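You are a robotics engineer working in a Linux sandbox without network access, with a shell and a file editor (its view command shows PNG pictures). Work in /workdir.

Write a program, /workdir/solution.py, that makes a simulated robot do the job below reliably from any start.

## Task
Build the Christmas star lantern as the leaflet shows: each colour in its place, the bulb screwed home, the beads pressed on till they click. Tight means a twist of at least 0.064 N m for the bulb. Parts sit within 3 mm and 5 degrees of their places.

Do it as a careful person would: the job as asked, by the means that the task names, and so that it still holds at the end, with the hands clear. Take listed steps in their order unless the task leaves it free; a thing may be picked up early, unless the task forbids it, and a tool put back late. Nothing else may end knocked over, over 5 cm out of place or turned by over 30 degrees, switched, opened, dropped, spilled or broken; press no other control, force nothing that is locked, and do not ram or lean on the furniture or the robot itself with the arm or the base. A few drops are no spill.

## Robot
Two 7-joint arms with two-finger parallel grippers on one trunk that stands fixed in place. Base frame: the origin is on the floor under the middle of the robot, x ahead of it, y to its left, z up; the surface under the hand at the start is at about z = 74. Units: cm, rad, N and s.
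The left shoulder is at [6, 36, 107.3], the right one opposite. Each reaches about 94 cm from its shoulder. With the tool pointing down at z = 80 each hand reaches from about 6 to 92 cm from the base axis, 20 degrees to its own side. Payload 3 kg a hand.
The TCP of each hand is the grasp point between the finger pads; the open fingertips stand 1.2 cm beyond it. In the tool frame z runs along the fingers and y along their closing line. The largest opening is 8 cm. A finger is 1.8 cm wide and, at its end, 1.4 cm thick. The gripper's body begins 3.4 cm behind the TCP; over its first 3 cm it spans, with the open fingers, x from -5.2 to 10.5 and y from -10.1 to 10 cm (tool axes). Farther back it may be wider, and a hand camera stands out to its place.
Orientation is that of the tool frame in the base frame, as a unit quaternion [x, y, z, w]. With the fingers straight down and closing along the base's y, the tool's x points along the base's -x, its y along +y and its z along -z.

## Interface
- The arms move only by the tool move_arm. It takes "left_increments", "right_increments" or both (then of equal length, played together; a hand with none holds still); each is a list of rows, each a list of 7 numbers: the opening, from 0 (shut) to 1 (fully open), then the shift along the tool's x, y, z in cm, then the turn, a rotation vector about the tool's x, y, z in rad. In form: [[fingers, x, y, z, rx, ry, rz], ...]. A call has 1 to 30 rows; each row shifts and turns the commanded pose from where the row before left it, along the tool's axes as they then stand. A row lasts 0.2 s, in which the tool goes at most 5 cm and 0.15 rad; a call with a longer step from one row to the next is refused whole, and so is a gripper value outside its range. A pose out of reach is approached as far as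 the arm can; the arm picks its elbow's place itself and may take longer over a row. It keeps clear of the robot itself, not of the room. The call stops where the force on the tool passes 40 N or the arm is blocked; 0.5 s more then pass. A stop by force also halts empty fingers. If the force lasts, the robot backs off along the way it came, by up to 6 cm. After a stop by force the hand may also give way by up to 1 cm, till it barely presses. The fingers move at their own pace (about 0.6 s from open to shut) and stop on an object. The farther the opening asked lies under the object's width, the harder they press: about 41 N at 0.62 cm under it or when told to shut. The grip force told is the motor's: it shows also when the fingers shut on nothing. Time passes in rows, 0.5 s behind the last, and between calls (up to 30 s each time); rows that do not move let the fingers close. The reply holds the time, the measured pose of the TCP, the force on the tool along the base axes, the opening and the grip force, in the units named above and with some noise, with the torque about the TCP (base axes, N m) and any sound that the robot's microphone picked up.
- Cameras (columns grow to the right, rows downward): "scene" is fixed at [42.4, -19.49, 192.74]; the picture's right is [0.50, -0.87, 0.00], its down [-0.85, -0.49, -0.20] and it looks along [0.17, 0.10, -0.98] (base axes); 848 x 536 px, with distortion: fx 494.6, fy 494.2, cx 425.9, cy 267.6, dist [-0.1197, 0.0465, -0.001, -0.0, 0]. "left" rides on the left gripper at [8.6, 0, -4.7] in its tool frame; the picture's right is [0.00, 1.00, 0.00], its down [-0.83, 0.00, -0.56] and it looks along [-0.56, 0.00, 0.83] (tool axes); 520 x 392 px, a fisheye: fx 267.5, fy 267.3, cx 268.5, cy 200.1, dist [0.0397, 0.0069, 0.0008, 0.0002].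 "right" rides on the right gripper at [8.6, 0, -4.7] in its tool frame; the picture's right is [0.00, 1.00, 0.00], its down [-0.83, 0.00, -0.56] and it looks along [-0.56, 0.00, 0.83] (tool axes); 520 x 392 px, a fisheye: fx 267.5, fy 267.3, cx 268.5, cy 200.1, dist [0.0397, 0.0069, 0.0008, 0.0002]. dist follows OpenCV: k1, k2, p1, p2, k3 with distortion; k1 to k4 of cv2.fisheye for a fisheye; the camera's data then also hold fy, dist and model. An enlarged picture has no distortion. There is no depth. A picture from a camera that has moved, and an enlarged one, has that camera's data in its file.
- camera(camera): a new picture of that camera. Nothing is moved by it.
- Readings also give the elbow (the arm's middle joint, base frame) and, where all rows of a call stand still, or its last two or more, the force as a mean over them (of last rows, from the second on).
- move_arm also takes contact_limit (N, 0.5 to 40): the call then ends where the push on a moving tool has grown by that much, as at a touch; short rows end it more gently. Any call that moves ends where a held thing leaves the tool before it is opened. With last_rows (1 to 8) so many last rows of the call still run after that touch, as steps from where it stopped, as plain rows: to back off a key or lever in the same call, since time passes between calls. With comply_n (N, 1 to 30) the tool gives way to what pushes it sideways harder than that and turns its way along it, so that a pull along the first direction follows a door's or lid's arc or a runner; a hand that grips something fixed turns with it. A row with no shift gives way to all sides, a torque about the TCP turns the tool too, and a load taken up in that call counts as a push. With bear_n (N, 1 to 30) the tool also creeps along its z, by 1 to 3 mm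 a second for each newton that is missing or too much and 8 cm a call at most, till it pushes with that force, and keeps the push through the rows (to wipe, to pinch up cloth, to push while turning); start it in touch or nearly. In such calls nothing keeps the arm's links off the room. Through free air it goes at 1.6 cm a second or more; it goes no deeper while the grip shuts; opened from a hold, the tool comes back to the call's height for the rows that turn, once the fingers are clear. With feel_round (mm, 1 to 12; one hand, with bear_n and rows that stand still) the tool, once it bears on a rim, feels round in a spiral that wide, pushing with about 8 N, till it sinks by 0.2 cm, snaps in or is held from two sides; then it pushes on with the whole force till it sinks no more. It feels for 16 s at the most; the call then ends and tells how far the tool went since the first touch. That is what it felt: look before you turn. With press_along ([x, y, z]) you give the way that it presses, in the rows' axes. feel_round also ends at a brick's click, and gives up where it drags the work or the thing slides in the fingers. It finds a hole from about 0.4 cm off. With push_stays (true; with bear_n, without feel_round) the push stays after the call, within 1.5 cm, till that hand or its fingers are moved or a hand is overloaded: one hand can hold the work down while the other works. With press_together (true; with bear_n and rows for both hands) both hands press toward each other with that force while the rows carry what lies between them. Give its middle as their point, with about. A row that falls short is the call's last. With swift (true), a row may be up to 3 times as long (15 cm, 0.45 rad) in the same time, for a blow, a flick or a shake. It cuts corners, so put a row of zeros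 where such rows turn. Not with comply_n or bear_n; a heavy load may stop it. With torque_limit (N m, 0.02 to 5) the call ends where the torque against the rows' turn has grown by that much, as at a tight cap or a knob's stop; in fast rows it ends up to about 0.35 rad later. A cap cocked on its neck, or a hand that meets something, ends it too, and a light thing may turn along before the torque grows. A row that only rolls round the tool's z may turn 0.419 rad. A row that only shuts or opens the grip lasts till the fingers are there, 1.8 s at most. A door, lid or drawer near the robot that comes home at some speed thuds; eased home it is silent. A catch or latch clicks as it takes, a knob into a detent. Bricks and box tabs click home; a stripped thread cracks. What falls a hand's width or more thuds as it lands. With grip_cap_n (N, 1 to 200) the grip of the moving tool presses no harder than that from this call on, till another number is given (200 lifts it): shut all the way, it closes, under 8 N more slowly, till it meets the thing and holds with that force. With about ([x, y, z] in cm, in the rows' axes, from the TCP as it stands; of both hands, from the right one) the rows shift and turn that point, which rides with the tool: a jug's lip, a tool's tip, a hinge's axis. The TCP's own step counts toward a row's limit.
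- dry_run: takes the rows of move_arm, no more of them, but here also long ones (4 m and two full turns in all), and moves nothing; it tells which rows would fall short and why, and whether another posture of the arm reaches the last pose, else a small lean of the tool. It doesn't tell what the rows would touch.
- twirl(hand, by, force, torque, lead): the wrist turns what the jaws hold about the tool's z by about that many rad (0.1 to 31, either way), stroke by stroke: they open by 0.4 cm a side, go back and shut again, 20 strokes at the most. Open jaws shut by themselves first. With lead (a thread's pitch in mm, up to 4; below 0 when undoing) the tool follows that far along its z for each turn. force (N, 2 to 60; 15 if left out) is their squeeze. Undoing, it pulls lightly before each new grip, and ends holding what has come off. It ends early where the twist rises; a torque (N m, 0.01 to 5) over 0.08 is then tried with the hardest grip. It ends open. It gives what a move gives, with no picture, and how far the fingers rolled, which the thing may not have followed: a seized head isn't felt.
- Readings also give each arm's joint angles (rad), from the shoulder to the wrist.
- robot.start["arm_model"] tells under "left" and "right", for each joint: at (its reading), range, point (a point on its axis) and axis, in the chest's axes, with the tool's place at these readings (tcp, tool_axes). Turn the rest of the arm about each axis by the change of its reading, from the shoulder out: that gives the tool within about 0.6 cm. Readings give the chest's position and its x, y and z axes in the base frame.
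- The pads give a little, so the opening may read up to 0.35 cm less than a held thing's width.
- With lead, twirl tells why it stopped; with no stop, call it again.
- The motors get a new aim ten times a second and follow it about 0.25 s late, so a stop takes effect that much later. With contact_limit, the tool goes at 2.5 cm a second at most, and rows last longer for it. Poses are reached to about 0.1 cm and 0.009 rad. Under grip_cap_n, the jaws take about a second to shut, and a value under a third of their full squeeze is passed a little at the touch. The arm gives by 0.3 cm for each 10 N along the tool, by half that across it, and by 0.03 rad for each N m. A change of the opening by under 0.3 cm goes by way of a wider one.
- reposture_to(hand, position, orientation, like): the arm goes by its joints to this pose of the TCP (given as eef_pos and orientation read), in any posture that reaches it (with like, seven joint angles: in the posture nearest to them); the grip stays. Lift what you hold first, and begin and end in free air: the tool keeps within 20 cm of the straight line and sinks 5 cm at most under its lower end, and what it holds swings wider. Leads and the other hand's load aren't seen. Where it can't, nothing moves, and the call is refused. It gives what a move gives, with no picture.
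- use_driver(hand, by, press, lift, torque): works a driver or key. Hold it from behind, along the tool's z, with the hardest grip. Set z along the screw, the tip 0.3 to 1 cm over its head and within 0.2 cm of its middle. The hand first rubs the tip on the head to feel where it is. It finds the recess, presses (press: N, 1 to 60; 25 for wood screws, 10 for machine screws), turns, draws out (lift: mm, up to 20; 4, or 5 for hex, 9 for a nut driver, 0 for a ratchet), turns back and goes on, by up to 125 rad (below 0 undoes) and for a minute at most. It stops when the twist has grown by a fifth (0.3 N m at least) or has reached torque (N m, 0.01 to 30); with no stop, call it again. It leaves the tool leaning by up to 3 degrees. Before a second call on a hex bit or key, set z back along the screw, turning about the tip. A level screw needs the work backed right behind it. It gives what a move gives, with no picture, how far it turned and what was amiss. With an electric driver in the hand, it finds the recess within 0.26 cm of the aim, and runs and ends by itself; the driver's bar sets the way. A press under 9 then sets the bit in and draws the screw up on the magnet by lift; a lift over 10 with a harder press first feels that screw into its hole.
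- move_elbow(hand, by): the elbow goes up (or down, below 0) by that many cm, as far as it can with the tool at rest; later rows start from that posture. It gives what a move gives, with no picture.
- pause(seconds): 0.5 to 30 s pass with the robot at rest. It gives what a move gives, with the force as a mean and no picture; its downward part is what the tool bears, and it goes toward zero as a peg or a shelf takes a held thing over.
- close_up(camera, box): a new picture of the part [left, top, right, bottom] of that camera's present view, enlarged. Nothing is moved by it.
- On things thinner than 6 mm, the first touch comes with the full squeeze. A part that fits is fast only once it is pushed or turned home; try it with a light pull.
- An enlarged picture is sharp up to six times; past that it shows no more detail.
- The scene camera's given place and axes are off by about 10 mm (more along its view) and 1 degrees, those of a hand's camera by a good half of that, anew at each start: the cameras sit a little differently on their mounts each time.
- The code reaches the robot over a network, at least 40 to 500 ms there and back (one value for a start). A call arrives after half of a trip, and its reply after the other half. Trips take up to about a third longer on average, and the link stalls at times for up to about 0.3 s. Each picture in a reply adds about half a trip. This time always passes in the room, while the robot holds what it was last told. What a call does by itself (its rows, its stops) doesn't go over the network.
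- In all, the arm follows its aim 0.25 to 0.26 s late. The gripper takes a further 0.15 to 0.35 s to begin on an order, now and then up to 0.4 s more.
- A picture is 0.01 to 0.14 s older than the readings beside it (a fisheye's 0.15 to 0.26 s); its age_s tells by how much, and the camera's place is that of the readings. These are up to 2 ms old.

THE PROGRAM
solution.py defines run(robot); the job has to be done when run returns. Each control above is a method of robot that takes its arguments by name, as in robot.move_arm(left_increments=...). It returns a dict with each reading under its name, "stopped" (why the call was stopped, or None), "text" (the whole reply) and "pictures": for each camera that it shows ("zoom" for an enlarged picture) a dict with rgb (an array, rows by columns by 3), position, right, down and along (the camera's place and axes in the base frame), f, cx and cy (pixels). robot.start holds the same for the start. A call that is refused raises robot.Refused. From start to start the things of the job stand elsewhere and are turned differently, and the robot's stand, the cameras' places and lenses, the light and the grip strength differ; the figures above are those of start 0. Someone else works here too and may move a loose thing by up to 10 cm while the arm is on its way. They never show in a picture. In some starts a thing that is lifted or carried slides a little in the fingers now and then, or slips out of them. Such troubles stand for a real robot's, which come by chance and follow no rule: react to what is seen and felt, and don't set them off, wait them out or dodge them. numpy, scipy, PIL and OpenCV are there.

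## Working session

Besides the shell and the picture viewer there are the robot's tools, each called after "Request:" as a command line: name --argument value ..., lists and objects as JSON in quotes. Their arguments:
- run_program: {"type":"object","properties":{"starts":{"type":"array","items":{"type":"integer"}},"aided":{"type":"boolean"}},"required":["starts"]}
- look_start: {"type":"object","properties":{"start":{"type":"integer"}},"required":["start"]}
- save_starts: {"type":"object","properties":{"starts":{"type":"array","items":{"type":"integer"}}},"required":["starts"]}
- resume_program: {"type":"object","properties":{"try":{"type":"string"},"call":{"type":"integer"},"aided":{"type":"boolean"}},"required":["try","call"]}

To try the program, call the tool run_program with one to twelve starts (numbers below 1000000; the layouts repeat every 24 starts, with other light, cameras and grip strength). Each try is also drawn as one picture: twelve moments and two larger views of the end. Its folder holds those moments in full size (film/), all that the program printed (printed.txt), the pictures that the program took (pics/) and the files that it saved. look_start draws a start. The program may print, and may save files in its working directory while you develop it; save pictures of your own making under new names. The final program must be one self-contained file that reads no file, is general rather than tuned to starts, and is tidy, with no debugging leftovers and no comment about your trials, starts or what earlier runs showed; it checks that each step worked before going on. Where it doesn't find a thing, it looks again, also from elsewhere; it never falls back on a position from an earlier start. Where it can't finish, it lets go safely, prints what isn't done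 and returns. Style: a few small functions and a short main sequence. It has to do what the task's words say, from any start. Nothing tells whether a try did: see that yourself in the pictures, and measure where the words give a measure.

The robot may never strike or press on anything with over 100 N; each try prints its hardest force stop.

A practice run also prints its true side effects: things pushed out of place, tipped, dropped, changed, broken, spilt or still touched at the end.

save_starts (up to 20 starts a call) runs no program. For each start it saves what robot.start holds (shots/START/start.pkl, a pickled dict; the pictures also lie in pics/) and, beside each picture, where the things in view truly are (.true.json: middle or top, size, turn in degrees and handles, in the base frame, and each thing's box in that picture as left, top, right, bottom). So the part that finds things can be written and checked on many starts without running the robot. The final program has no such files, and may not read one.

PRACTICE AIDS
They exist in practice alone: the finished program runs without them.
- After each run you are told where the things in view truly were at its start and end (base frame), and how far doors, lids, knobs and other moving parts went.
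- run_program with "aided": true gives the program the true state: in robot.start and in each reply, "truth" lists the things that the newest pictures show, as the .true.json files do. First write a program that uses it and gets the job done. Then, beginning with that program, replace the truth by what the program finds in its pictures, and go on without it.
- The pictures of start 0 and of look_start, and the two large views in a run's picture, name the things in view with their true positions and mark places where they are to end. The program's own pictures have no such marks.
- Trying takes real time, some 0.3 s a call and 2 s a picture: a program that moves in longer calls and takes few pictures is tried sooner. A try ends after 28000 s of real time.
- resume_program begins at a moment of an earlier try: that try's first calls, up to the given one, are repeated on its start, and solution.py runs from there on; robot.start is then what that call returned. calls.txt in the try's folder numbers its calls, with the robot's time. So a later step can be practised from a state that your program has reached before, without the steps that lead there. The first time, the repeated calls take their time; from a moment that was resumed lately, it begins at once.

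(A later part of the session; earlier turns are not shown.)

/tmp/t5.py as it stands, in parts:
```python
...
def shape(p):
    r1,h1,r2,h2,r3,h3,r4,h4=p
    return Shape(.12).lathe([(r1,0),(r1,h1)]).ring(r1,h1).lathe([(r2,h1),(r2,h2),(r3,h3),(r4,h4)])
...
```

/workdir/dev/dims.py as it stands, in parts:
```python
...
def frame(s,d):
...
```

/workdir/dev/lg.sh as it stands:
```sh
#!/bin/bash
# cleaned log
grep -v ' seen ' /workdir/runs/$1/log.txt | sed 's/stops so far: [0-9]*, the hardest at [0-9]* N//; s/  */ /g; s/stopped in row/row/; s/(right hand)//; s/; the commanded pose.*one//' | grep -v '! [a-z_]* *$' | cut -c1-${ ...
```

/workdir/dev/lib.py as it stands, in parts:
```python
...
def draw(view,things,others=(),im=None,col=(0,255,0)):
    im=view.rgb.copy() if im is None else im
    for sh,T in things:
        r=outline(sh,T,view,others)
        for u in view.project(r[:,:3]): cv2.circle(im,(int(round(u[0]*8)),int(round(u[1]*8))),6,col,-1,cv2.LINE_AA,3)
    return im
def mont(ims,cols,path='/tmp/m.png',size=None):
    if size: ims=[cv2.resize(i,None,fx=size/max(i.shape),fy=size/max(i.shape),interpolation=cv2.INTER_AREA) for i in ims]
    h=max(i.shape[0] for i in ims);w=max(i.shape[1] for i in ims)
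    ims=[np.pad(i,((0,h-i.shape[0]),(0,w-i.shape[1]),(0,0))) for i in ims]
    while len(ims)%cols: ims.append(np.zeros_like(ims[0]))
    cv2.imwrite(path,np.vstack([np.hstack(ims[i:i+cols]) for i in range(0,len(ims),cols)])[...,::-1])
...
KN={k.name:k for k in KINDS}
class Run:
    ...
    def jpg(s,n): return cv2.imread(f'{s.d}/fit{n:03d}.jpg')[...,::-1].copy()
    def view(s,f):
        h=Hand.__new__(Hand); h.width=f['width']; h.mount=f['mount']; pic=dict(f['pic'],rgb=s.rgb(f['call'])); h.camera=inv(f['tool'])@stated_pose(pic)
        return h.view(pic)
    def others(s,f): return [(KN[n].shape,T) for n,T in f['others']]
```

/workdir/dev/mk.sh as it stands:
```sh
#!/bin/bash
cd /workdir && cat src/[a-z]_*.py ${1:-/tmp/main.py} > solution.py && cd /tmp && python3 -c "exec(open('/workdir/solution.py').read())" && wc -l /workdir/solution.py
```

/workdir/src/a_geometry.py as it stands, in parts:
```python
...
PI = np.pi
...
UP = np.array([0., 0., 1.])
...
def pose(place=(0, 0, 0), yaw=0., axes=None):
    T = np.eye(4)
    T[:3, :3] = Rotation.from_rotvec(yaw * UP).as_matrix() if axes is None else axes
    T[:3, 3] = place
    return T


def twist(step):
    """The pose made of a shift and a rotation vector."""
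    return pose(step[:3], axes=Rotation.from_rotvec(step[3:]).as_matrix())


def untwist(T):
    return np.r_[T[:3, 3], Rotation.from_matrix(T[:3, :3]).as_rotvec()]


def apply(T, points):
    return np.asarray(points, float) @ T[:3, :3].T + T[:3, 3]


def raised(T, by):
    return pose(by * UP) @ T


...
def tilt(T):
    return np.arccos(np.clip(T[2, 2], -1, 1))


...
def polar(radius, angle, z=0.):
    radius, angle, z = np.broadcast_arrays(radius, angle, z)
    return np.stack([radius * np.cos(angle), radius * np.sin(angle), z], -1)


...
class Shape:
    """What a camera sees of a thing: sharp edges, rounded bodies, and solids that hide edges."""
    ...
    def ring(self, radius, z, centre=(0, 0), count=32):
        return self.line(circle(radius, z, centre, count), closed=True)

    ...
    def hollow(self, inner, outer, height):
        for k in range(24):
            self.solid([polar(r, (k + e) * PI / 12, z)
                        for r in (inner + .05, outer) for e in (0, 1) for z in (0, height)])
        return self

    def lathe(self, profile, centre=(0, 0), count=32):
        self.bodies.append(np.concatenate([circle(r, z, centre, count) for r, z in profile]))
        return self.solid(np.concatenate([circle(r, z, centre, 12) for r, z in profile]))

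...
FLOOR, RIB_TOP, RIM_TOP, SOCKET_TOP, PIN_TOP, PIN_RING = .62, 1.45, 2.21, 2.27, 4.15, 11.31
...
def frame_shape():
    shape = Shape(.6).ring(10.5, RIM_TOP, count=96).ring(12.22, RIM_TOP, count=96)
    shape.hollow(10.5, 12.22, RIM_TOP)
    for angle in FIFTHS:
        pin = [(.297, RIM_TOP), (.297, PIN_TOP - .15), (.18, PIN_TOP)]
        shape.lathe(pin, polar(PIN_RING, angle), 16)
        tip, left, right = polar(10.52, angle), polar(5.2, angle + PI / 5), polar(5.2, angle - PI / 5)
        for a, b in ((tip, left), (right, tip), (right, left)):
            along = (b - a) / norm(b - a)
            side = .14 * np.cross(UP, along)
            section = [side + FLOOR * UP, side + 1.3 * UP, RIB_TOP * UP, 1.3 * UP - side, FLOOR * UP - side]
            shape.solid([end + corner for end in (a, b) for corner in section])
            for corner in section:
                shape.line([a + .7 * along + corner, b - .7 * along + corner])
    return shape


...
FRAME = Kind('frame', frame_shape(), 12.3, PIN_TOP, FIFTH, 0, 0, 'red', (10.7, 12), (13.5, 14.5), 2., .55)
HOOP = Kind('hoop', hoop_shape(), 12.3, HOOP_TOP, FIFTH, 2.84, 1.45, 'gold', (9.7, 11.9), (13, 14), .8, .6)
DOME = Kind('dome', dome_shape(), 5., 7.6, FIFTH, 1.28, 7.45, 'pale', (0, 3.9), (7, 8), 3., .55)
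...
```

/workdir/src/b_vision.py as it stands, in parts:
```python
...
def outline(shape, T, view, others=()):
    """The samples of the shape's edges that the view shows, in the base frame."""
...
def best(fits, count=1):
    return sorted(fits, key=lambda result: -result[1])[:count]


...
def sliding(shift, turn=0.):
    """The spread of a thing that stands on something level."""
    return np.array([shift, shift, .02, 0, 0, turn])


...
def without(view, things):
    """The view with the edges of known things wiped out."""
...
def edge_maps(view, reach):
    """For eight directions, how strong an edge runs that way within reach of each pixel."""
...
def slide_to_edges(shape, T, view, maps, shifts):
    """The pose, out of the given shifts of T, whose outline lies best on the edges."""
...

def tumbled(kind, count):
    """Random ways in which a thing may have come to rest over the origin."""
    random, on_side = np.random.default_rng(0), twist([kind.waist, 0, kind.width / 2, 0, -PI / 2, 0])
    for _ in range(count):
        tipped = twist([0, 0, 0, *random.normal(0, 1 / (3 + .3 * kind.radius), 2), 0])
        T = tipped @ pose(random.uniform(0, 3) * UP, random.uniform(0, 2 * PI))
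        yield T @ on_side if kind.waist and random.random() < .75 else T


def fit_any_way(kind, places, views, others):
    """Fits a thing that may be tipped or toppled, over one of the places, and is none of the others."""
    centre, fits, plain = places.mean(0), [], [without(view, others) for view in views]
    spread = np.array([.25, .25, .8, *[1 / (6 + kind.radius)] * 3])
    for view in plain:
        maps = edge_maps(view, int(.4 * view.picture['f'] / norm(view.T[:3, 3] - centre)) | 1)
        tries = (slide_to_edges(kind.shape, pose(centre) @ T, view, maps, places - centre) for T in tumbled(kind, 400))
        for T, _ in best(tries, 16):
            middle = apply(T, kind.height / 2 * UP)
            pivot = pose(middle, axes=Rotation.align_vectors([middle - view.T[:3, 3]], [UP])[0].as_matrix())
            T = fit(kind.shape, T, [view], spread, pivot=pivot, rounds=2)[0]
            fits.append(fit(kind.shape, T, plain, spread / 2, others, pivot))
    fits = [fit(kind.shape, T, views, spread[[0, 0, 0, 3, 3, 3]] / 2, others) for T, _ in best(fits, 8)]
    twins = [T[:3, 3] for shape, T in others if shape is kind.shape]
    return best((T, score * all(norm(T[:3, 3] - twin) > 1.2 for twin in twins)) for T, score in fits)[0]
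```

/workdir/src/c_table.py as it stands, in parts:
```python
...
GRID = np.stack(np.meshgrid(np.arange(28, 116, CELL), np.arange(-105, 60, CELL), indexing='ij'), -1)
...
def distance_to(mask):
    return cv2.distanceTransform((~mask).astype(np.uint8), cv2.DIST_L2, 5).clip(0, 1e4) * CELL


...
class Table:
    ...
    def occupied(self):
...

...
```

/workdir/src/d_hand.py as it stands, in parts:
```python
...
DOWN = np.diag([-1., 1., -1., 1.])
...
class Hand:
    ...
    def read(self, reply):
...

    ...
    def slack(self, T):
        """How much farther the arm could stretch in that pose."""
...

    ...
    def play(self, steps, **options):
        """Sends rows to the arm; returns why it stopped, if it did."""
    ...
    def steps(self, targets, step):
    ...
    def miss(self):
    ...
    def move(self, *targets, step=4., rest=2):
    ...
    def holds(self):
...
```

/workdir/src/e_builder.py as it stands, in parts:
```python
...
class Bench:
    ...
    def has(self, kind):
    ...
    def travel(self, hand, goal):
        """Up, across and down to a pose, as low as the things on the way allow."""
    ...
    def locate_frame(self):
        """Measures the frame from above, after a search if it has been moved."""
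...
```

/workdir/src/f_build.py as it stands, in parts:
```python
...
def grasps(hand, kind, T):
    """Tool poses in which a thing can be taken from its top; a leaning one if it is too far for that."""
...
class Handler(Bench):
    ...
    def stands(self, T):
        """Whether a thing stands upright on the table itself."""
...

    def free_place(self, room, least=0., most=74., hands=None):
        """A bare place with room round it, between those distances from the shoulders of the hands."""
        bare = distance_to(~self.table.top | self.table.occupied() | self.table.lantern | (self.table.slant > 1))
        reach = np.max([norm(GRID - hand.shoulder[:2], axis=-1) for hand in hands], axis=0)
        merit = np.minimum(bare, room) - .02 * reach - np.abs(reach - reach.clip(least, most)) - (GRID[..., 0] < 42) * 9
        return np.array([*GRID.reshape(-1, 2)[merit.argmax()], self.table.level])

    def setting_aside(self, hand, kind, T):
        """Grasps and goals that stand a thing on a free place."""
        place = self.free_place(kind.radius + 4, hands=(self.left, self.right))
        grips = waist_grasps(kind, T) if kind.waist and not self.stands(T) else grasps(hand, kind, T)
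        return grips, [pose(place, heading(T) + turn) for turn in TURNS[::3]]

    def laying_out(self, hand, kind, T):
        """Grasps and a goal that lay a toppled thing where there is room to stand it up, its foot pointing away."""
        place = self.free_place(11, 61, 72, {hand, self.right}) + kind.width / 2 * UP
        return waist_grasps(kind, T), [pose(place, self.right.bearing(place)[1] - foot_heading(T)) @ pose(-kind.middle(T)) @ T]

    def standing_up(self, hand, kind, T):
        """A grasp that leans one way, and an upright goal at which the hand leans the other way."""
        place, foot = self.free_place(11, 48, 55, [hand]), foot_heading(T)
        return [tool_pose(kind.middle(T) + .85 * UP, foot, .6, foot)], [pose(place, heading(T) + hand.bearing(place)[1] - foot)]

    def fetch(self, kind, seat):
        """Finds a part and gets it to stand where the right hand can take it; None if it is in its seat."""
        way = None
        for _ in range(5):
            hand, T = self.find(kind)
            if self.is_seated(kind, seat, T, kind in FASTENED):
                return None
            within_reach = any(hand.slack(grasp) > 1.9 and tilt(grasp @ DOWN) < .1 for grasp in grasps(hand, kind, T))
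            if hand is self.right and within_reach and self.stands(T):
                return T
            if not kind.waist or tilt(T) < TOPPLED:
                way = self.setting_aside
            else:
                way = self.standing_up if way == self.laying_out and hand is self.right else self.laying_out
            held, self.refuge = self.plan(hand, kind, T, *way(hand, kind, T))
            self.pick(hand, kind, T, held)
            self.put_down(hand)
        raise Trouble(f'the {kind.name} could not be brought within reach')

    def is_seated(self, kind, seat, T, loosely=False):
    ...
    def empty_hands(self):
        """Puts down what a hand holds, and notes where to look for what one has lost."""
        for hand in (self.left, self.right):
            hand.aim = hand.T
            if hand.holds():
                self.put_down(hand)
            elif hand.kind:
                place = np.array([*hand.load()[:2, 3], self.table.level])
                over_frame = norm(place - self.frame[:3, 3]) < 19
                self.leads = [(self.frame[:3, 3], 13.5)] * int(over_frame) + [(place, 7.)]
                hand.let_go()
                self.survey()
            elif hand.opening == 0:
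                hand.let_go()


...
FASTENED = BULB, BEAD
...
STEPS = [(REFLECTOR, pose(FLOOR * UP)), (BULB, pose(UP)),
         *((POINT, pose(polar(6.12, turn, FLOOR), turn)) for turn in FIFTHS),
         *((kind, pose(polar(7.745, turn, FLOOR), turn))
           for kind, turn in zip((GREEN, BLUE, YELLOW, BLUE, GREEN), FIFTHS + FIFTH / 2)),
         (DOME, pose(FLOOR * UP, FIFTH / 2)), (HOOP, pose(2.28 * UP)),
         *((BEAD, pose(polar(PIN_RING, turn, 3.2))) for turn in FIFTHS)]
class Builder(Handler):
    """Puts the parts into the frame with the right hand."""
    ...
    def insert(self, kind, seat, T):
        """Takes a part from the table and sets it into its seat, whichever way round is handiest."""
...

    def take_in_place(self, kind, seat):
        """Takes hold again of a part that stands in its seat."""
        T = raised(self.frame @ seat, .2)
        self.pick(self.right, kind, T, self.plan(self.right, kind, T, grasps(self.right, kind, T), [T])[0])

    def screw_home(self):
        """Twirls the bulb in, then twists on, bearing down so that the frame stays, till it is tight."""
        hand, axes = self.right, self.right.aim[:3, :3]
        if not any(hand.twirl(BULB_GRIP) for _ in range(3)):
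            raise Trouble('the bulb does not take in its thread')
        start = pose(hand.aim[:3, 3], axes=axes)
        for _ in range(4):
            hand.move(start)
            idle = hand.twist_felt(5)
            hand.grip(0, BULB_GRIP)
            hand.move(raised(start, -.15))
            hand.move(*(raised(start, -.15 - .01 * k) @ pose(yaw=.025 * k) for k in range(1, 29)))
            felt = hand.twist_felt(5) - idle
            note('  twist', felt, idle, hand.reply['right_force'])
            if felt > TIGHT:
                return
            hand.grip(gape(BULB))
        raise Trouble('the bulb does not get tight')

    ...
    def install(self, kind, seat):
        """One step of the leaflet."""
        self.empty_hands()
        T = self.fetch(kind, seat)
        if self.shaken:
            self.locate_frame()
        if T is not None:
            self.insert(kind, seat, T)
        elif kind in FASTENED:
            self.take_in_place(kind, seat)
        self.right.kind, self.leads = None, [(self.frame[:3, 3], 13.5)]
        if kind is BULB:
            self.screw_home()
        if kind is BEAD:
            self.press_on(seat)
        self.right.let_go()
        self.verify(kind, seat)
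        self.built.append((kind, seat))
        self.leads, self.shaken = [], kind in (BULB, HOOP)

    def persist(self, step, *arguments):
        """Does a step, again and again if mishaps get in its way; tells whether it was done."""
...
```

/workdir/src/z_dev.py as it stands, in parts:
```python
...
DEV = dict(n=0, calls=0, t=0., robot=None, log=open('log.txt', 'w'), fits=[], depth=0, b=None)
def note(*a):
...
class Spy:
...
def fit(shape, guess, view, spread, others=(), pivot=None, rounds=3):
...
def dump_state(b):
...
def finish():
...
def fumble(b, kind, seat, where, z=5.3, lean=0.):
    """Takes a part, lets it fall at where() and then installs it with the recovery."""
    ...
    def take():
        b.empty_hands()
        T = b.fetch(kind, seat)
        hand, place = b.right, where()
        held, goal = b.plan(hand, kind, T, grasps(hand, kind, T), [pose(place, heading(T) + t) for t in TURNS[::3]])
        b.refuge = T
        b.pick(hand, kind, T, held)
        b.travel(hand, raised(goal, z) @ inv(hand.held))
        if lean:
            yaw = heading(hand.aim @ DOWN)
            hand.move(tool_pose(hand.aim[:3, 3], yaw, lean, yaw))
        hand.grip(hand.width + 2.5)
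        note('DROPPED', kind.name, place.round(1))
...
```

```bash
cd /workdir && python3 - <<'EOF'
def sub(path, old, new, count=1):
    s=open(path).read()
    assert s.count(old)>=1, (path, old)
    open(path,'w').write(s.replace(old,new,count))
F='src/f_build.py'
sub(F,'''            hand.aim = hand.T
            if hand.holds():''','''            if hand.miss() > .35:
                hand.aim = hand.T
            if hand.holds():''')
sub(F,'''    def free_place(self, room, least=0., most=74., hands=None):
        """A bare place with room round it, between those distances from the shoulders of the hands."""
        bare = distance_to(~self.table.top | self.table.occupied() | self.table.lantern | (self.table.slant > 1))
        reach = np.max([norm(GRID - hand.shoulder[:2], axis=-1) for hand in hands], axis=0)
        merit = np.minimum(bare, room) - .02 * reach - np.abs(reach - reach.clip(least, most)) - (GRID[..., 0] < 42) * 9
''','''    def free_place(self, hand, room, least=46., most=74.):
        """A bare place with room round it, within the hand's reach and that far from the right shoulder."""
        bare = distance_to(~self.table.top | self.table.occupied() | self.table.lantern | (self.table.slant > 1))
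        own, right = (norm(GRID - arm.shoulder[:2], axis=-1) for arm in (hand, self.right))
        amiss = np.abs(right - right.clip(least, most)) + (own - 74).clip(0) + 9 * (GRID[..., 0] < 42)
        merit = np.minimum(bare, room) - .02 * np.maximum(own, right) - amiss
''')
sub(F,"self.free_place(kind.radius + 4, hands=(self.left, self.right))","self.free_place(hand, kind.radius + 4)")
sub(F,"self.free_place(11, 61, 72, {hand, self.right})","self.free_place(hand, 11, 62, 72)")
sub(F,"self.free_place(11, 48, 55, [hand])","self.free_place(hand, 11, 49, 55)")
sub(F,'''"""Finds a part and gets it to stand where the right hand can take it; None if it is in its seat."""''','''"""Gets a part to stand where the right hand can take it, unless it is in its seat; returns its pose."""''')
sub(F,'''            if self.is_seated(kind, seat, T, kind in FASTENED):
                return None
            within_reach = any(hand.slack(grasp) > 1.9 and tilt(grasp @ DOWN) < .1 for grasp in grasps(hand, kind, T))
            if hand is self.right and within_reach and self.stands(T):
                return T
''','''            within_reach = any(hand.slack(grasp) > 1.9 and tilt(grasp @ DOWN) < .1 for grasp in grasps(hand, kind, T))
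            if hand is self.right and within_reach and self.stands(T) or self.is_seated(kind, seat, T, kind in FASTENED):
                return T
''')
sub(F,'''    def take_in_place(self, kind, seat):
        """Takes hold again of a part that stands in its seat."""
        T = raised(self.frame @ seat, .2)
''','''    def take_in_place(self, kind, T):
        """Takes hold again of a part that stands in its seat."""
''')
sub(F,'''        if T is not None:
            self.insert(kind, seat, T)
        elif kind in FASTENED:
            self.take_in_place(kind, seat)
''','''        if self.stands(T):
            self.insert(kind, seat, T)
        elif kind in FASTENED:
            self.take_in_place(kind, pose(T[:3, 3]))
''')
sub(F,'''            hand.move(raised(start, -.15))
            hand.move(*(raised(start, -.15 - .01 * k) @ pose(yaw=.025 * k) for k in range(1, 29)))
''','''            hand.play(hand.steps([raised(start, -.15 - .01 * k) @ pose(yaw=.025 * k) for k in range(30)], 1.))
''')
sub('src/z_dev.py',"        b.travel(hand, raised(goal, z) @ inv(hand.held))\n","        b.travel(hand, raised(goal, 9.3 if b.has(DOME) and norm(place - b.frame[:3, 3]) < 8 + kind.radius else z) @ inv(hand.held))\n")
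sub('src/z_dev.py',"hand, place = b.right, where()","hand, place = b.right, where(T[:3, 3])")
EOF
cat > dev/main_fumble.py <<'EOF'


def run(robot):
    b = Builder(Spy(robot))
    rng = np.random.default_rng(int(100 * sum(robot.start['left_eef_pos'])) + SEED)
    try:
        if b.persist(b.calibrate):
            for kind, seat in STEPS:
                dump_state(b)
                note('=====', kind.name)
                chance, share, radius, angle, part, lean = rng.random(6)
                if chance < CHANCE.get(kind.name, .2):
                    def where(start):
                        if share < .65:
                            return apply(b.frame, polar(15 * radius ** .6, angle * 2 * PI))
                        return start + (b.frame[:3, 3] - start) * (.1 + .5 * part)
                    fumble(b, kind, seat, where, lean=-.7 * (kind.waist > 0 and (lean < .5 or share >= .65)))
                    if len(b.built) < 2 or b.built[-1][1] is not seat:
                        break
                elif not b.persist(b.install, kind, seat):
                    break
        b.persist(b.withdraw)
        print('BUILT', len(b.built) - 1, 'of', len(STEPS), DEV['t'])
        b.locate_frame()
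    except Exception:
        note(traceback.format_exc())
        print(traceback.format_exc()[-300:])
    finish()


SEED, CHANCE = 0, dict(bulb=1., reflector=.5, dome=.6, hoop=.6, bead=.6)
EOF
dev/mk.sh dev/main_fumble.py
cat > /tmp/b.py <<'EOF'
exec(open('/workdir/dev/lib.py').read())
for name in ('012_start100','012_start103','012_start105'):
    r=Run(name); print(name)
    st=r.states[max(r.states)]
    seat=[s for k,s in st['built'] if k=='hoop'][0].copy(); seat[2,3]=2.28
    first=min(c for c,s in r.states.items() if any(k=='hoop' for k,_ in s['built']))
    for f in r.fits:
        if f['who']=='check_frame' and f['call']>first:
            v=r.view(f); oth=[(s,T) for s,T in r.others(f) if s is not HOOP.shape]+[(FRAME.shape,f['guess'])]
            T,s=fit(HOOP.shape,f['guess']@seat,[v],sliding(.1,.008),oth)
            F=T@inv(seat)
            print(f['n'],'frame %.2f'%f['score'],untwist(f['T'])[[0,1,2,5]],' hoop %.2f'%s,untwist(F)[[0,1,2,5]])
EOF
python3 /tmp/b.py
```

```text
1568 /workdir/solution.py
012_start100
149 frame 0.61 [ 62.089 -16.588  74.028  -0.037]  hoop 0.88 [ 62.088 -16.752  74.031  -0.028]
150 frame 0.73 [ 62.052 -16.587  74.025  -0.036]  hoop 0.93 [ 62.076 -16.732  74.043  -0.029]
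157 frame 0.71 [ 62.047 -16.69   74.032  -0.035]  hoop 0.86 [ 62.071 -16.743  74.038  -0.03 ]
158 frame 0.59 [ 62.006 -16.582  74.029  -0.034]  hoop 0.93 [ 62.068 -16.759  74.038  -0.029]
165 frame 0.56 [ 62.156 -16.66   74.035  -0.028]  hoop 0.89 [ 62.139 -16.74   74.032  -0.026]
166 frame 0.74 [ 62.134 -16.701  74.033  -0.028]  hoop 0.96 [ 62.088 -16.738  74.035  -0.025]
173 frame 0.80 [ 62.083 -16.72   74.031  -0.032]  hoop 0.90 [ 62.061 -16.762  74.033  -0.027]
174 frame 0.66 [ 62.039 -16.679  74.031  -0.034]  hoop 0.95 [ 62.019 -16.724  74.049  -0.03 ]
181 frame 0.71 [ 61.96  -16.682  74.034  -0.03 ]  hoop 0.85 [ 62.027 -16.704  74.028  -0.033]
182 frame 0.73 [ 61.935 -16.722  74.035  -0.031]  hoop 0.94 [ 61.968 -16.754  74.029  -0.034]
185 frame 0.61 [ 61.88  -16.782  74.034  -0.051]  hoop 0.98 [ 61.989 -16.788  74.042  -0.033]
012_start103
145 frame 0.71 [ 65.096 -16.119  74.038   0.018]  hoop 0.85 [ 65.141 -16.175  74.033   0.018]
146 frame 0.70 [ 65.252 -16.204  74.034   0.014]  hoop 0.93 [ 65.132 -16.183  74.036   0.018]
153 frame 0.78 [ 65.095 -16.109  74.041   0.019]  hoop 0.84 [ 65.111 -16.161  74.044   0.018]
154 frame 0.63 [ 64.964 -16.141  74.042   0.022]  hoop 0.93 [ 65.077 -16.222  74.036   0.019]
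165 frame 0.38 [ 65.066 -16.165  74.045   0.018]  hoop 0.88 [ 65.137 -16.222  74.032   0.02 ]
166 frame 0.56 [ 65.049 -16.217  74.036   0.015]  hoop 0.96 [ 65.124 -16.23   74.03    0.02 ]
171 frame 0.59 [ 65.174 -16.227  74.038   0.012]  hoop 0.87 [ 65.142 -16.245  74.034   0.02 ]
172 frame 0.70 [ 65.123 -16.328  74.039   0.014]  hoop 0.92 [ 65.126 -16.241  74.035   0.022]
179 frame 0.71 [ 65.141 -16.227  74.039   0.012]  hoop 0.88 [ 65.108 -16.245  74.031   0.02 ]
180 frame 0.61 [ 65.062 -16.157  74.03    0.008]  hoop 0.93 [ 65.041 -16.201  74.035   0.018]
191 frame 0.82 [ 65.029 -16.173  74.031   0.011]  hoop 0.82 [ 65.056 -16.207  74.022   0.016]
192 frame 0.79 [ 64.987 -16.201  74.034   0.017]  hoop 0.92 [ 65.054 -16.235  74.036   0.016]
195 frame 0.54 [ 64.872 -16.156  74.041   0.021]  hoop 0.97 [ 65.056 -16.23   74.03    0.018]
012_start105
156 frame 0.64 [ 66.214 -10.946  74.004  -0.21 ]  hoop 0.87 [ 66.207 -11.038  74.005  -0.209]
157 frame 0.69 [ 66.224 -11.007  74.002  -0.207]  hoop 0.94 [ 66.213 -11.031  74.009  -0.209]
168 frame 0.62 [ 66.155 -10.963  73.996  -0.212]  hoop 0.86 [ 66.195 -11.041  73.993  -0.21 ]
169 frame 0.67 [ 66.158 -10.971  73.989  -0.21 ]  hoop 0.94 [ 66.193 -11.042  73.996  -0.208]
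180 frame 0.61 [ 66.219 -10.994  73.994  -0.208]  hoop 0.87 [ 66.22  -11.057  73.995  -0.207]
181 frame 0.65 [ 66.143 -11.069  73.993  -0.206]  hoop 0.94 [ 66.198 -11.112  73.994  -0.204]
188 frame 0.70 [ 66.202 -11.067  73.991  -0.209]  hoop 0.91 [ 66.17  -11.104  74.     -0.204]
189 frame 0.66 [ 66.125 -11.058  73.991  -0.208]  hoop 0.94 [ 66.117 -11.114  73.986  -0.207]
196 frame 0.80 [ 66.126 -11.028  73.995  -0.211]  hoop 0.83 [ 66.108 -11.078  74.006  -0.209]
197 frame 0.68 [ 65.982 -11.064  73.994  -0.212]  hoop 0.95 [ 66.01  -11.1    73.984  -0.214]
200 frame 0.62 [ 65.907 -11.266  74.004  -0.211]  hoop 0.98 [ 65.998 -11.11   73.996  -0.214]
```

Request:
run_program --starts '[106,107]' --aided true

```text
start 106: the program ran to its end; ended at 552 s after 218 calls; force stops 0; side effects: none; picture: runs/016_start106/film.png
truly, at the start (base frame, cm): lantern frame middle [69.1, -15.2, 76.1], turned -89.0 degrees; star point middle [54.7, -34.0, 75.4], turned -94.0 degrees; fan pane middle [86.3, 28.8, 75.4], turned -103.0 degrees; star point middle [54.6, -41.5, 75.4], turned -90.0 degrees; fan pane middle [56.9, 6.4, 75.4], turned 0.0 degrees; star point middle [53.8, -49.0, 75.4], turned -83.0 degrees; fan pane middle [68.8, 7.3, 75.4], turned -95.0 degrees; star point middle [52.1, -68.6, 75.4], turned -98.0 degrees; fan pane middle [79.7, 5.6, 75.4], turned 118.0 degrees; star point middle [47.6, -4.9, 75.4], turned 30.0 degrees; fan pane middle [72.4, 27.6, 75.4], turned -63.0 degrees; shell dome middle [76.4, -47.0, 77.7], turned -46.0 degrees; reflector middle [60.7, 27.0, 74.7], turned 113.0 degrees; hoop middle [73.2, -49.2, 74.4], turned -76.0 degrees; bulb middle [60.6, 19.4, 76.0], turned -141.0 degrees; bead middle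 [87.4, 5.5, 74.8], turned -85.0 degrees
truly, at the end (base frame, cm): lantern frame middle [69.1, -15.2, 76.1], turned -89.0 degrees; star point middle [54.7, -34.0, 75.4], turned -94.0 degrees; fan pane middle [86.3, 28.8, 75.4], turned -103.0 degrees; star point middle [54.6, -41.5, 75.4], turned -90.0 degrees; fan pane middle [56.9, 6.4, 75.4], turned 0.0 degrees; star point middle [53.8, -49.0, 75.4], turned -83.0 degrees; fan pane middle [68.8, 7.3, 75.4], turned -95.0 degrees; star point middle [52.1, -68.6, 75.4], turned -98.0 degrees; fan pane middle [79.7, 5.6, 75.4], turned 118.0 degrees; star point middle [47.6, -4.9, 75.4], turned 30.0 degrees; fan pane middle [72.4, 27.6, 75.4], turned -63.0 degrees; shell dome middle [76.4, -47.0, 77.7], turned -46.0 degrees; reflector middle [67.5, -15.3, 75.2], turned -65.0 degrees; hoop middle [73.2, -49.2, 74.4], turned -76.0 degrees; bulb middle [66.2, -6.9, 75.7], turned 150.0 degrees; bead middle [87.4, 5.5, 74.8], turned -85.0 degrees
Mishap: the fingers met something at the bulb.
Mishap: the fingers met something at the bulb.
Mishap: the fingers met something at the bulb.
Mishap: the fingers met something at the bulb.
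Mishap: the fingers met something at the bulb.
BUILT 1 of 19 548.3

start 107: the program ran to its end; ended at 595 s after 234 calls; force stops 0; side effects: none; picture: runs/016_start107/film.png
truly, at the start (base frame, cm): lantern frame middle [63.1, -11.2, 76.1], turned -92.0 degrees; star point middle [49.6, -28.6, 75.4], turned -96.0 degrees; fan pane middle [78.0, 31.4, 75.4], turned -166.0 degrees; star point middle [44.5, -36.4, 75.4], turned 9.0 degrees; fan pane middle [57.5, 11.2, 75.4], turned -87.0 degrees; star point middle [48.0, -44.2, 75.4], turned -85.0 degrees; fan pane middle [68.3, 12.0, 75.4], turned -69.0 degrees; star point middle [46.8, -52.5, 75.4], turned 115.0 degrees; fan pane middle [80.8, 19.7, 75.4], turned 1.0 degrees; star point middle [48.6, 11.7, 75.4], turned -80.0 degrees; fan pane middle [65.9, 38.6, 75.4], turned -77.0 degrees; shell dome middle [66.6, -40.5, 77.7], turned -74.0 degrees; reflector middle [46.2, 19.6, 74.7], turned -88.0 degrees; hoop middle [67.5, -40.5, 74.4], turned -76.0 degrees; bulb middle [56.8, 35.2, 76.0], turned 49.0 degrees; bead middle [42.5, 1.3, 74.8], turned -19.0 degrees
truly, at the end (base frame, cm): lantern frame middle [70.5, -6.0, 76.1], turned -92.0 degrees; star point middle [49.6, -28.6, 75.4], turned -96.0 degrees; fan pane middle [78.0, 31.4, 75.4], turned -166.0 degrees; star point middle [44.5, -36.4, 75.4], turned 9.0 degrees; fan pane middle [57.5, 11.2, 75.4], turned -87.0 degrees; star point middle [48.0, -44.2, 75.4], turned -85.0 degrees; fan pane middle [68.3, 12.0, 75.4], turned -69.0 degrees; star point middle [46.8, -52.5, 75.4], turned 115.0 degrees; fan pane middle [80.8, 19.7, 75.4], turned 1.0 degrees; star point middle [48.6, 11.7, 75.4], turned -80.0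 degrees; fan pane middle [65.9, 38.6, 75.4], turned -77.0 degrees; shell dome middle [66.6, -40.5, 77.7], turned -74.0 degrees; reflector middle [68.9, -6.0, 75.2], turned 5.0 degrees; hoop middle [67.5, -40.5, 74.4], turned -76.0 degrees; bulb middle [71.6, -3.5, 76.3], turned -10.0 degrees; bead middle [42.5, 1.3, 74.8], turned -19.0 degrees
Mishap: the frame is no longer where it was.
Mishap: the fingers met something at the bulb.
Mishap: the fingers met something at the bulb.
Mishap: the fingers met something at the bulb.
Mishap: the fingers met something at the bulb.
Mishap: the bulb is no longer there.
BUILT 1 of 19 590.1
```

```bash
cd /workdir; for s in 106 107; do echo == $s; W=170 dev/lg.sh 016_start$s | grep -E '=====|DROPPED|RESULT|TROUBLE|tilt|twist|Error|way#' | awk '!/way#/ || (c++%2==0)' | cut -c1-150; done
```

```text
== 106
[29 70s] ===== reflector
[29 70s] ===== fumble reflector
[60 136s] DROPPED reflector [ 69.3 -10.8 74. ]
[83 187s] way#16 hunt reflector 0.71 at [ 69.38 -10.74 75.36] moved [ 1.777 4.456 1.319 0.006 0.012 -2.226]
[83 187s] tilt 0.01, 3520 places, 24 s [([69.3, -10.8, 76.0], 0)]
[89 219s] way#18 hunt reflector 0.56 at [ 69.26 -10.81 75.53] moved [-0.14 -0.011 1.487 -0.067 -0.004 -2.993]
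[89 219s] tilt 0.04, 80 places, 9 s [([69.3, -10.8, 76.0], 0)]
[122 290s] RESULT reflector True
[122 290s] ===== bulb
[122 290s] ===== fumble bulb
[152 354s] DROPPED bulb [62.2 -9.4 74. ]
[173 400s] way#39 hunt bulb 0.89 at [66.96 -5.94 74.12] moved [-0.642 9.457 0.082 0.426 -0.616 0.596]
[173 400s] tilt 0.74, 3521 places, 24 s [([66.2, -6.9, 75.7], 74)]
[179 432s] way#41 hunt bulb 0.62 at [67.49 -5.53 75.2 ] moved [ 1.693 1.866 1.159 0.299 -1.278 1.046]
[179 432s] tilt 1.24, 78 places, 11 s [([66.2, -6.9, 75.7], 74)]
[183 450s] TROUBLE the fingers met something at the bulb
[187 455s] way#44 hunt bulb 0.60 at [67.55 -5.53 75.15] moved [ 1.75 1.865 1.111 0.287 -1.276 1.061]
[187 455s] tilt 1.24, 78 places, 11 s [([66.2, -6.9, 75.7], 74)]
[191 474s] TROUBLE the fingers met something at the bulb
[195 479s] way#47 hunt bulb 0.60 at [67.57 -5.5 75.13] moved [ 1.573 1.9 1.084 0.18 -1.326 1.213]
[195 479s] tilt 1.24, 81 places, 12 s [([66.2, -6.9, 75.7], 74)]
[199 497s] TROUBLE the fingers met something at the bulb
[203 502s] way#50 hunt bulb 0.60 at [67.54 -5.53 75.17] moved [ 1.539 1.867 1.127 0.171 -1.328 1.221]
[203 502s] tilt 1.24, 81 places, 12 s [([66.2, -6.9, 75.7], 74)]
[207 521s] TROUBLE the fingers met something at the bulb
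[211 526s] way#53 hunt bulb 0.58 at [67.53 -5.51 75.16] moved [ 1.735 1.894 1.122 0.167 -1.314 1.231]
[211 526s] tilt 1.23, 78 places, 12 s [([66.2, -6.9, 75.7], 74)]
[215 544s] TROUBLE the fingers met something at the bulb
[215 544s] RESULT bulb False
== 107
[27 67s] ===== reflector
[27 67s] ===== fumble reflector
[37 90s] DROPPED reflector [ 61.6 -25.9 74. ]
[64 148s] way#12 hunt reflector 0.70 at [ 61.78 -26.21 74.15] moved [ 0.176 -15.013 0.167 0.005 -0.008 -2.146]
[64 148s] tilt 0.01, 3520 places, 25 s [([61.8, -26.2, 74.7], 0)]
[70 182s] way#14 hunt reflector 0.80 at [ 61.8 -26.23 74.11] moved [-0.001 -0.033 0.125 -0.008 -0.002 -2.629]
[70 182s] tilt 0.01, 78 places, 12 s [([61.8, -26.2, 74.7], 0)]
[81 215s] TROUBLE the frame is no longer where it was
[133 320s] RESULT reflector True
[133 320s] ===== bulb
[133 320s] ===== fumble bulb
[161 380s] DROPPED bulb [64.5 -2.1 74. ]
[191 443s] way#41 hunt bulb 0.51 at [69.32 -5.82 74.99] moved [ 0.317 0.185 1.006 -0.631 -0.736 2.712]
[191 443s] tilt 0.68, 3512 places, 28 s [([71.1, -3.1, 76.3], 46)]
[197 478s] way#43 hunt bulb 0.64 at [70.19 -5.22 73.24] moved [ 2.19 1.583 -0.742 -0.478 -0.62 2.398]
[197 478s] tilt 0.60, 78 places, 12 s [([71.1, -3.1, 76.3], 46)]
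[201 497s] TROUBLE the fingers met something at the bulb
[205 502s] way#47 hunt bulb 0.63 at [70.4 -5.56 73.15] moved [ 1.403 0.443 -0.831 0.677 -0.18 -1.994]
[205 502s] tilt 0.59, 80 places, 12 s [([71.2, -3.1, 76.3], 46)]
[209 520s] TROUBLE the fingers met something at the bulb
[213 525s] way#51 hunt bulb 0.57 at [70.71 -5.92 73.37] moved [ 1.708 0.078 -0.611 0.773 -0.369 -2.099]
[213 525s] tilt 0.70, 80 places, 11 s [([71.6, -3.5, 76.3], 49)]
[217 544s] TROUBLE the fingers met something at the bulb
[221 549s] way#55 hunt bulb 0.59 at [70.89 -5.82 73.18] moved [ 1.892 0.179 -0.796 0.791 -0.327 -2.061]
[221 549s] tilt 0.70, 80 places, 11 s [([71.6, -3.5, 76.3], 49)]
[225 566s] TROUBLE the fingers met something at the bulb
[229 571s] way#59 hunt bulb 0.61 at [70.58 -5.61 73.33] moved [ 1.378 0.389 -0.653 0.77 -0.192 -1.987]
[229 571s] tilt 0.66, 78 places, 11 s [([71.6, -3.5, 76.3], 49)]
[231 585s] TROUBLE the bulb is no longer there
[231 585s] RESULT bulb False
```

```bash
cd /workdir && cat > /tmp/a.py <<'EOF'
exec(open('/workdir/dev/lib.py').read())
a=Run('016_start106'); b=Run('016_start107')
mont([a.jpg(n) for n in (39,40,41,42,43,18)]+[b.jpg(n) for n in (41,42,43,44,45,46)],4,size=450)
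EOF
python3 /tmp/a.py
```

```text
(no output)
```

View /tmp/m.png

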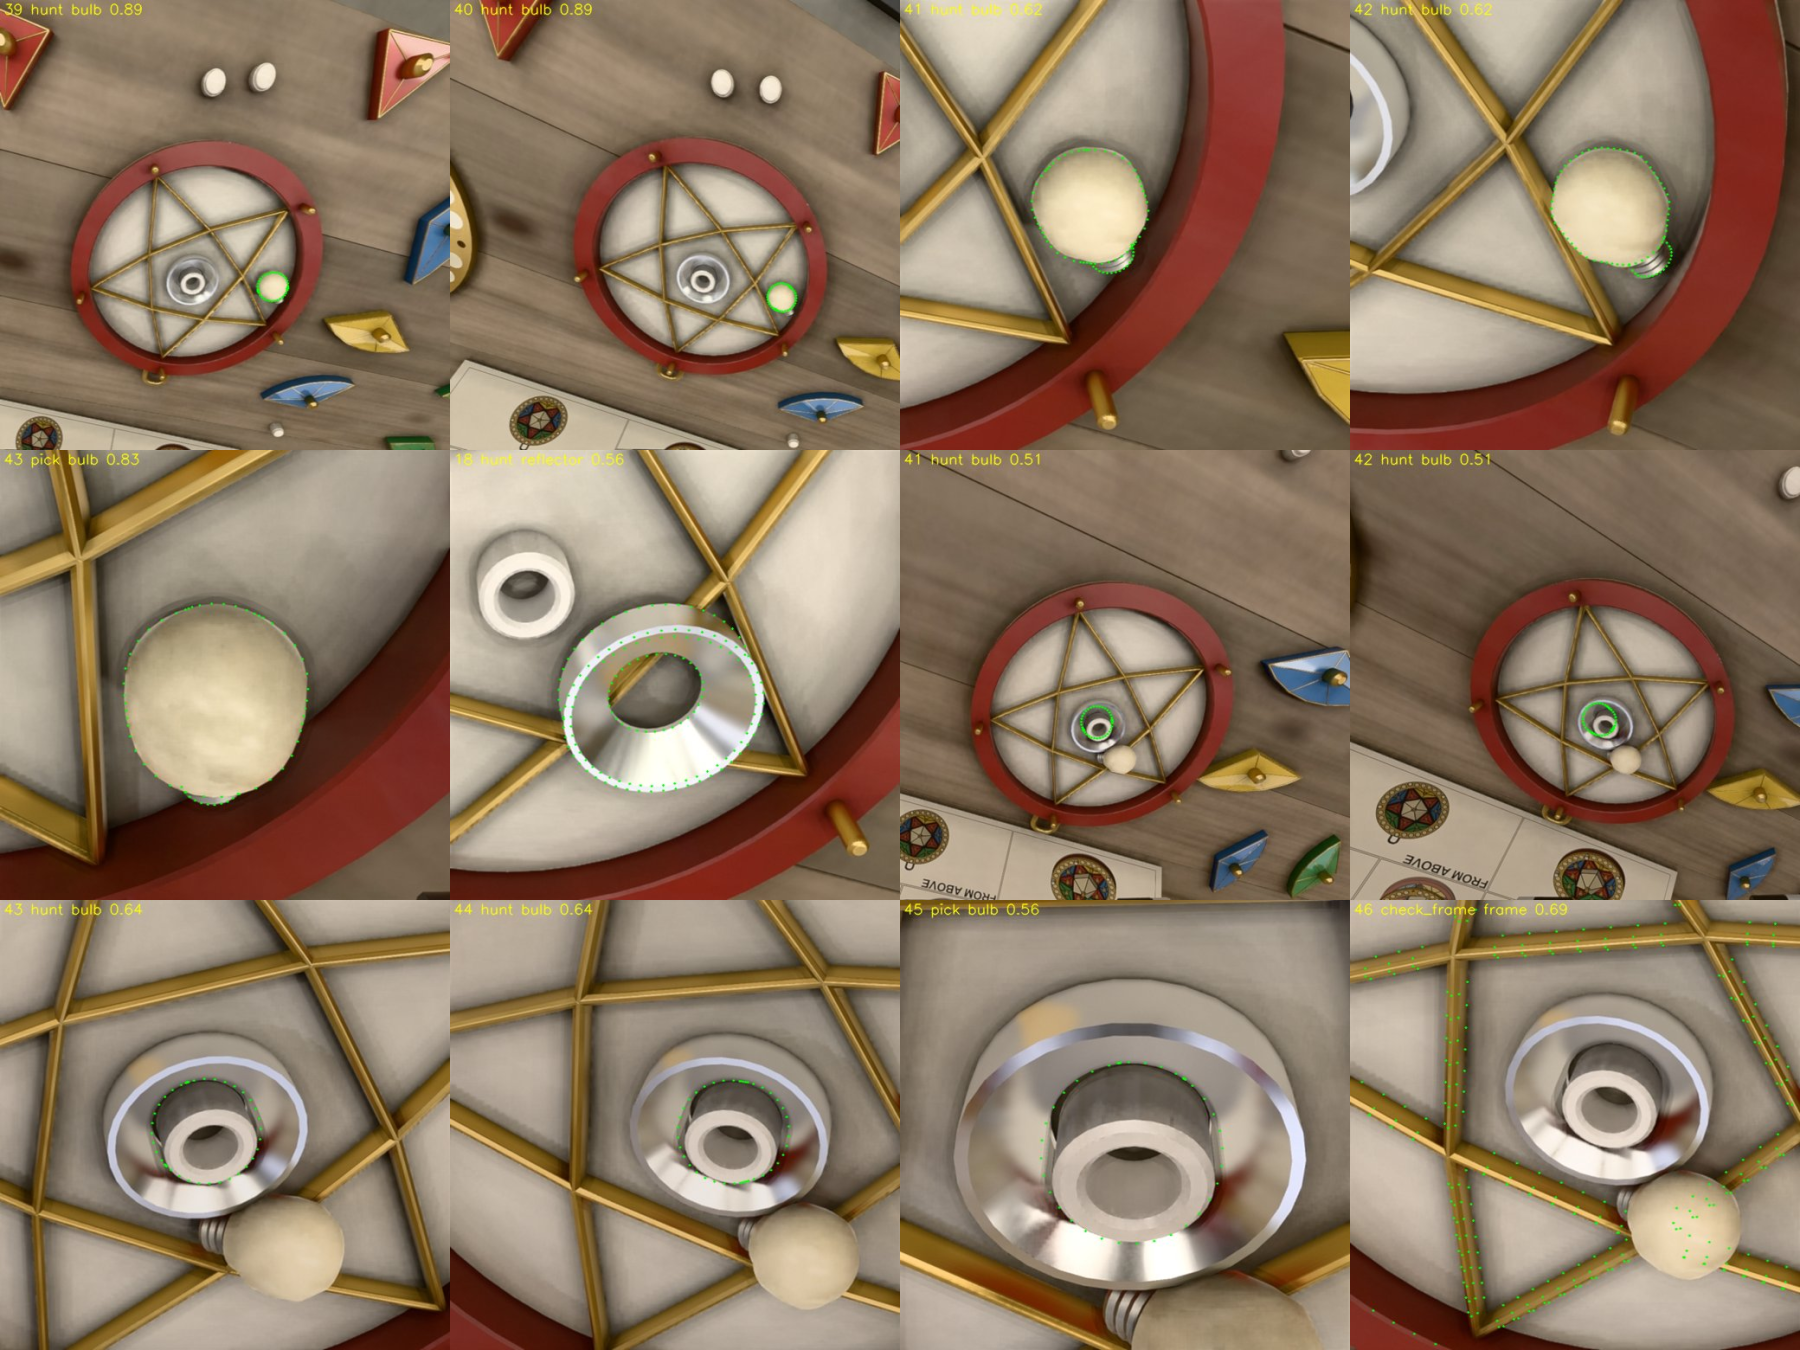

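```bash
cd /workdir && cat > /tmp/a.py <<'EOF'
exec(open('/workdir/dev/lib.py').read())
b=Run('016_start107'); a=Run('016_start106')
for r,n,m in ((b,45,46),(a,18,17),(b,43,46)):
    f=r.fit(n); v=r.view(f)
    F=[T for nme,T in f['others'] if nme=='frame'][0]
    for lo,hi in ((1.0,1.3),(.55,.9)):
        res=[(fit(Shape(.08).ring(rr,SOCKET_TOP),F,[v],np.array([.05,.05,.01,0,0,0]))[1],rr) for rr in np.arange(lo,hi,.02)]
        print(n,[(round(s,2),round(x,2)) for s,x in sorted(res)[-4:]])
EOF
python3 /tmp/a.py
```

```text
45 [(np.float64(0.52), np.float64(1.2)), (np.float64(0.55), np.float64(1.08)), (np.float64(0.63), np.float64(1.16)), (np.float64(0.94), np.float64(1.18))]
45 [(np.float64(0.47), np.float64(0.81)), (np.float64(0.59), np.float64(0.83)), (np.float64(0.69), np.float64(0.69)), (np.float64(0.87), np.float64(0.71))]
18 [(np.float64(0.45), np.float64(1.24)), (np.float64(0.49), np.float64(1.1)), (np.float64(0.5), np.float64(1.08)), (np.float64(0.56), np.float64(1.22))]
18 [(np.float64(0.49), np.float64(0.79)), (np.float64(0.49), np.float64(0.83)), (np.float64(0.55), np.float64(0.81)), (np.float64(0.72), np.float64(0.69))]
43 [(np.float64(0.59), np.float64(1.16)), (np.float64(0.7), np.float64(1.22)), (np.float64(0.88), np.float64(1.18)), (np.float64(0.9), np.float64(1.2))]
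43 [(np.float64(0.6), np.float64(0.83)), (np.float64(0.77), np.float64(0.73)), (np.float64(0.78), np.float64(0.69)), (np.float64(0.96), np.float64(0.71))]
```

```bash
cd /workdir && python3 - <<'EOF'
def sub(path, old, new, count=1):
    s=open(path).read()
    assert s.count(old)>=1, (path, old)
    open(path,'w').write(s.replace(old,new,count))
sub('src/a_geometry.py',"    shape.hollow(10.5, 12.22, RIM_TOP)\n","    shape.hollow(10.5, 12.22, RIM_TOP).lathe([(1.18, FLOOR), (1.18, SOCKET_TOP)])\n    shape.ring(1.18, SOCKET_TOP, count=16).ring(.71, SOCKET_TOP, count=12)\n")
sub('src/b_vision.py','''    fits = [fit(kind.shape, T, views, spread[[0, 0, 0, 3, 3, 3]] / 2, others) for T, _ in best(fits, 8)]
    twins = [T[:3, 3] for shape, T in others if shape is kind.shape]
    return best((T, score * all(norm(T[:3, 3] - twin) > 1.2 for twin in twins)) for T, score in fits)[0]
''','''    return best(fit(kind.shape, T, plain, spread[[0, 0, 0, 3, 3, 3]] / 2, others) for T, _ in best(fits, 8))[0]
''')
EOF
cat > /tmp/a.py <<'EOF'
exec(open('/workdir/dev/lib.py').read())
ims=[]
for name,ns in (('016_start106',(16,18,39,41)),('016_start107',(41,43))):
    r=Run(name)
    for n in ns:
        f,g=r.fit(n),r.fit(n+1); views=[r.view(f),r.view(g)]; kind=KN[f['name']]; oth=r.others(f)
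        T,s=fit_any_way(kind,f['spread'],views,oth)
        print(name,n,kind.name,'%.2f'%s,'full %.2f'%fit(kind.shape,T,views,np.full(6,.02),oth)[1],apply(T,kind.height/2*UP),'tilt %.0f'%np.degrees(tilt(T)),flush=True)
        ims.append(draw(views[0],[(kind.shape,T)],oth))
mont(ims,3,size=450)
EOF
python3 /tmp/a.py
```

```text
016_start106 16 reflector 0.58 full 0.69 [ 69.504 -10.702  75.76 ] tilt 2
016_start106 18 reflector 0.54 full 0.56 [ 69.296 -10.802  76.164] tilt 3
016_start106 39 bulb 0.87 full 0.89 [66.142 -7.003 75.594] tilt 42
016_start106 41 bulb 0.58 full 0.61 [66.226 -6.941 75.835] tilt 71
016_start107 41 bulb 0.75 full 0.70 [82.952 -6.221 74.535] tilt 49
016_start107 43 bulb 0.54 full 0.40 [69.074 -6.014 74.899] tilt 24
```

```bash
cd /workdir && python3 - <<'EOF'
s=open('src/b_vision.py').read()
s=s[:s.index('def tumbled')]+'''def tumbled(kind, count):
    """Random ways in which a thing may have come to rest over the origin."""
    random = np.random.default_rng(0)
    for _ in range(count):
        if kind.waist:
            lean = [0, np.clip(random.uniform(-.4, 2.2), 0, PI / 2)]
            T = twist([0, 0, max(kind.width / 2, kind.waist * np.cos(lean[1])), *lean, 0]) @ pose(-kind.waist * UP)
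        else:
            T = twist([0, 0, 0, *random.normal(0, 1 / (3 + .3 * kind.radius), 2), 0])
        yield pose(random.uniform(0, 3) * UP, random.uniform(0, 2 * PI)) @ T


def fit_any_way(kind, places, views, others):
    """Fits a thing that may be tipped or toppled, over one of the places, and is none of the others."""
    def rated(T, spread, pivot=None):
        T, score = fit(kind.shape, T, views, spread, others, pivot)
        shown, whole = (sum(len(outline(kind.shape, T, view, things)) for view in views) for things in (others, ()))
        return T, score * shown / (whole + 1) * (kind.middle(T)[2] > centre[2] - .4)

    centre, fits, views = places.mean(0), [], [without(view, others) for view in views]
    spread = np.array([.25, .25, .8, *[1 / (6 + kind.radius)] * 3])
    for view in views:
        maps = edge_maps(view, int(.4 * view.picture['f'] / norm(view.T[:3, 3] - centre)) | 1)
        tries = (slide_to_edges(kind.shape, pose(centre) @ T, view, maps, places - centre) for T in tumbled(kind, 400))
        for T, _ in best(tries, 16):
            middle = apply(T, kind.height / 2 * UP)
            pivot = pose(middle, axes=Rotation.align_vectors([middle - view.T[:3, 3]], [UP])[0].as_matrix())
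            fits.append(rated(fit(kind.shape, T, [view], spread, pivot=pivot, rounds=2)[0], spread / 2, pivot))
    return best(rated(T, spread[[0, 0, 0, 3, 3, 3]] / 2) for T, _ in best(fits, 8))[0]
'''
open('src/b_vision.py','w').write(s)
EOF
python3 /tmp/a.py
```

```text
016_start106 16 reflector 0.58 full 0.69 [ 69.476 -10.726  75.828] tilt 1
016_start106 18 reflector 0.54 full 0.56 [ 69.296 -10.802  76.164] tilt 3
016_start106 39 bulb 0.86 full 0.88 [66.133 -7.064 75.65 ] tilt 41
016_start106 41 bulb 0.60 full 0.60 [66.12  -7.062 75.774] tilt 52
016_start107 41 bulb 0.51 full 0.78 [71.317 -2.653 76.423] tilt 43
016_start107 43 bulb 0.45 full 0.46 [69.213 -6.064 74.774] tilt 29
```

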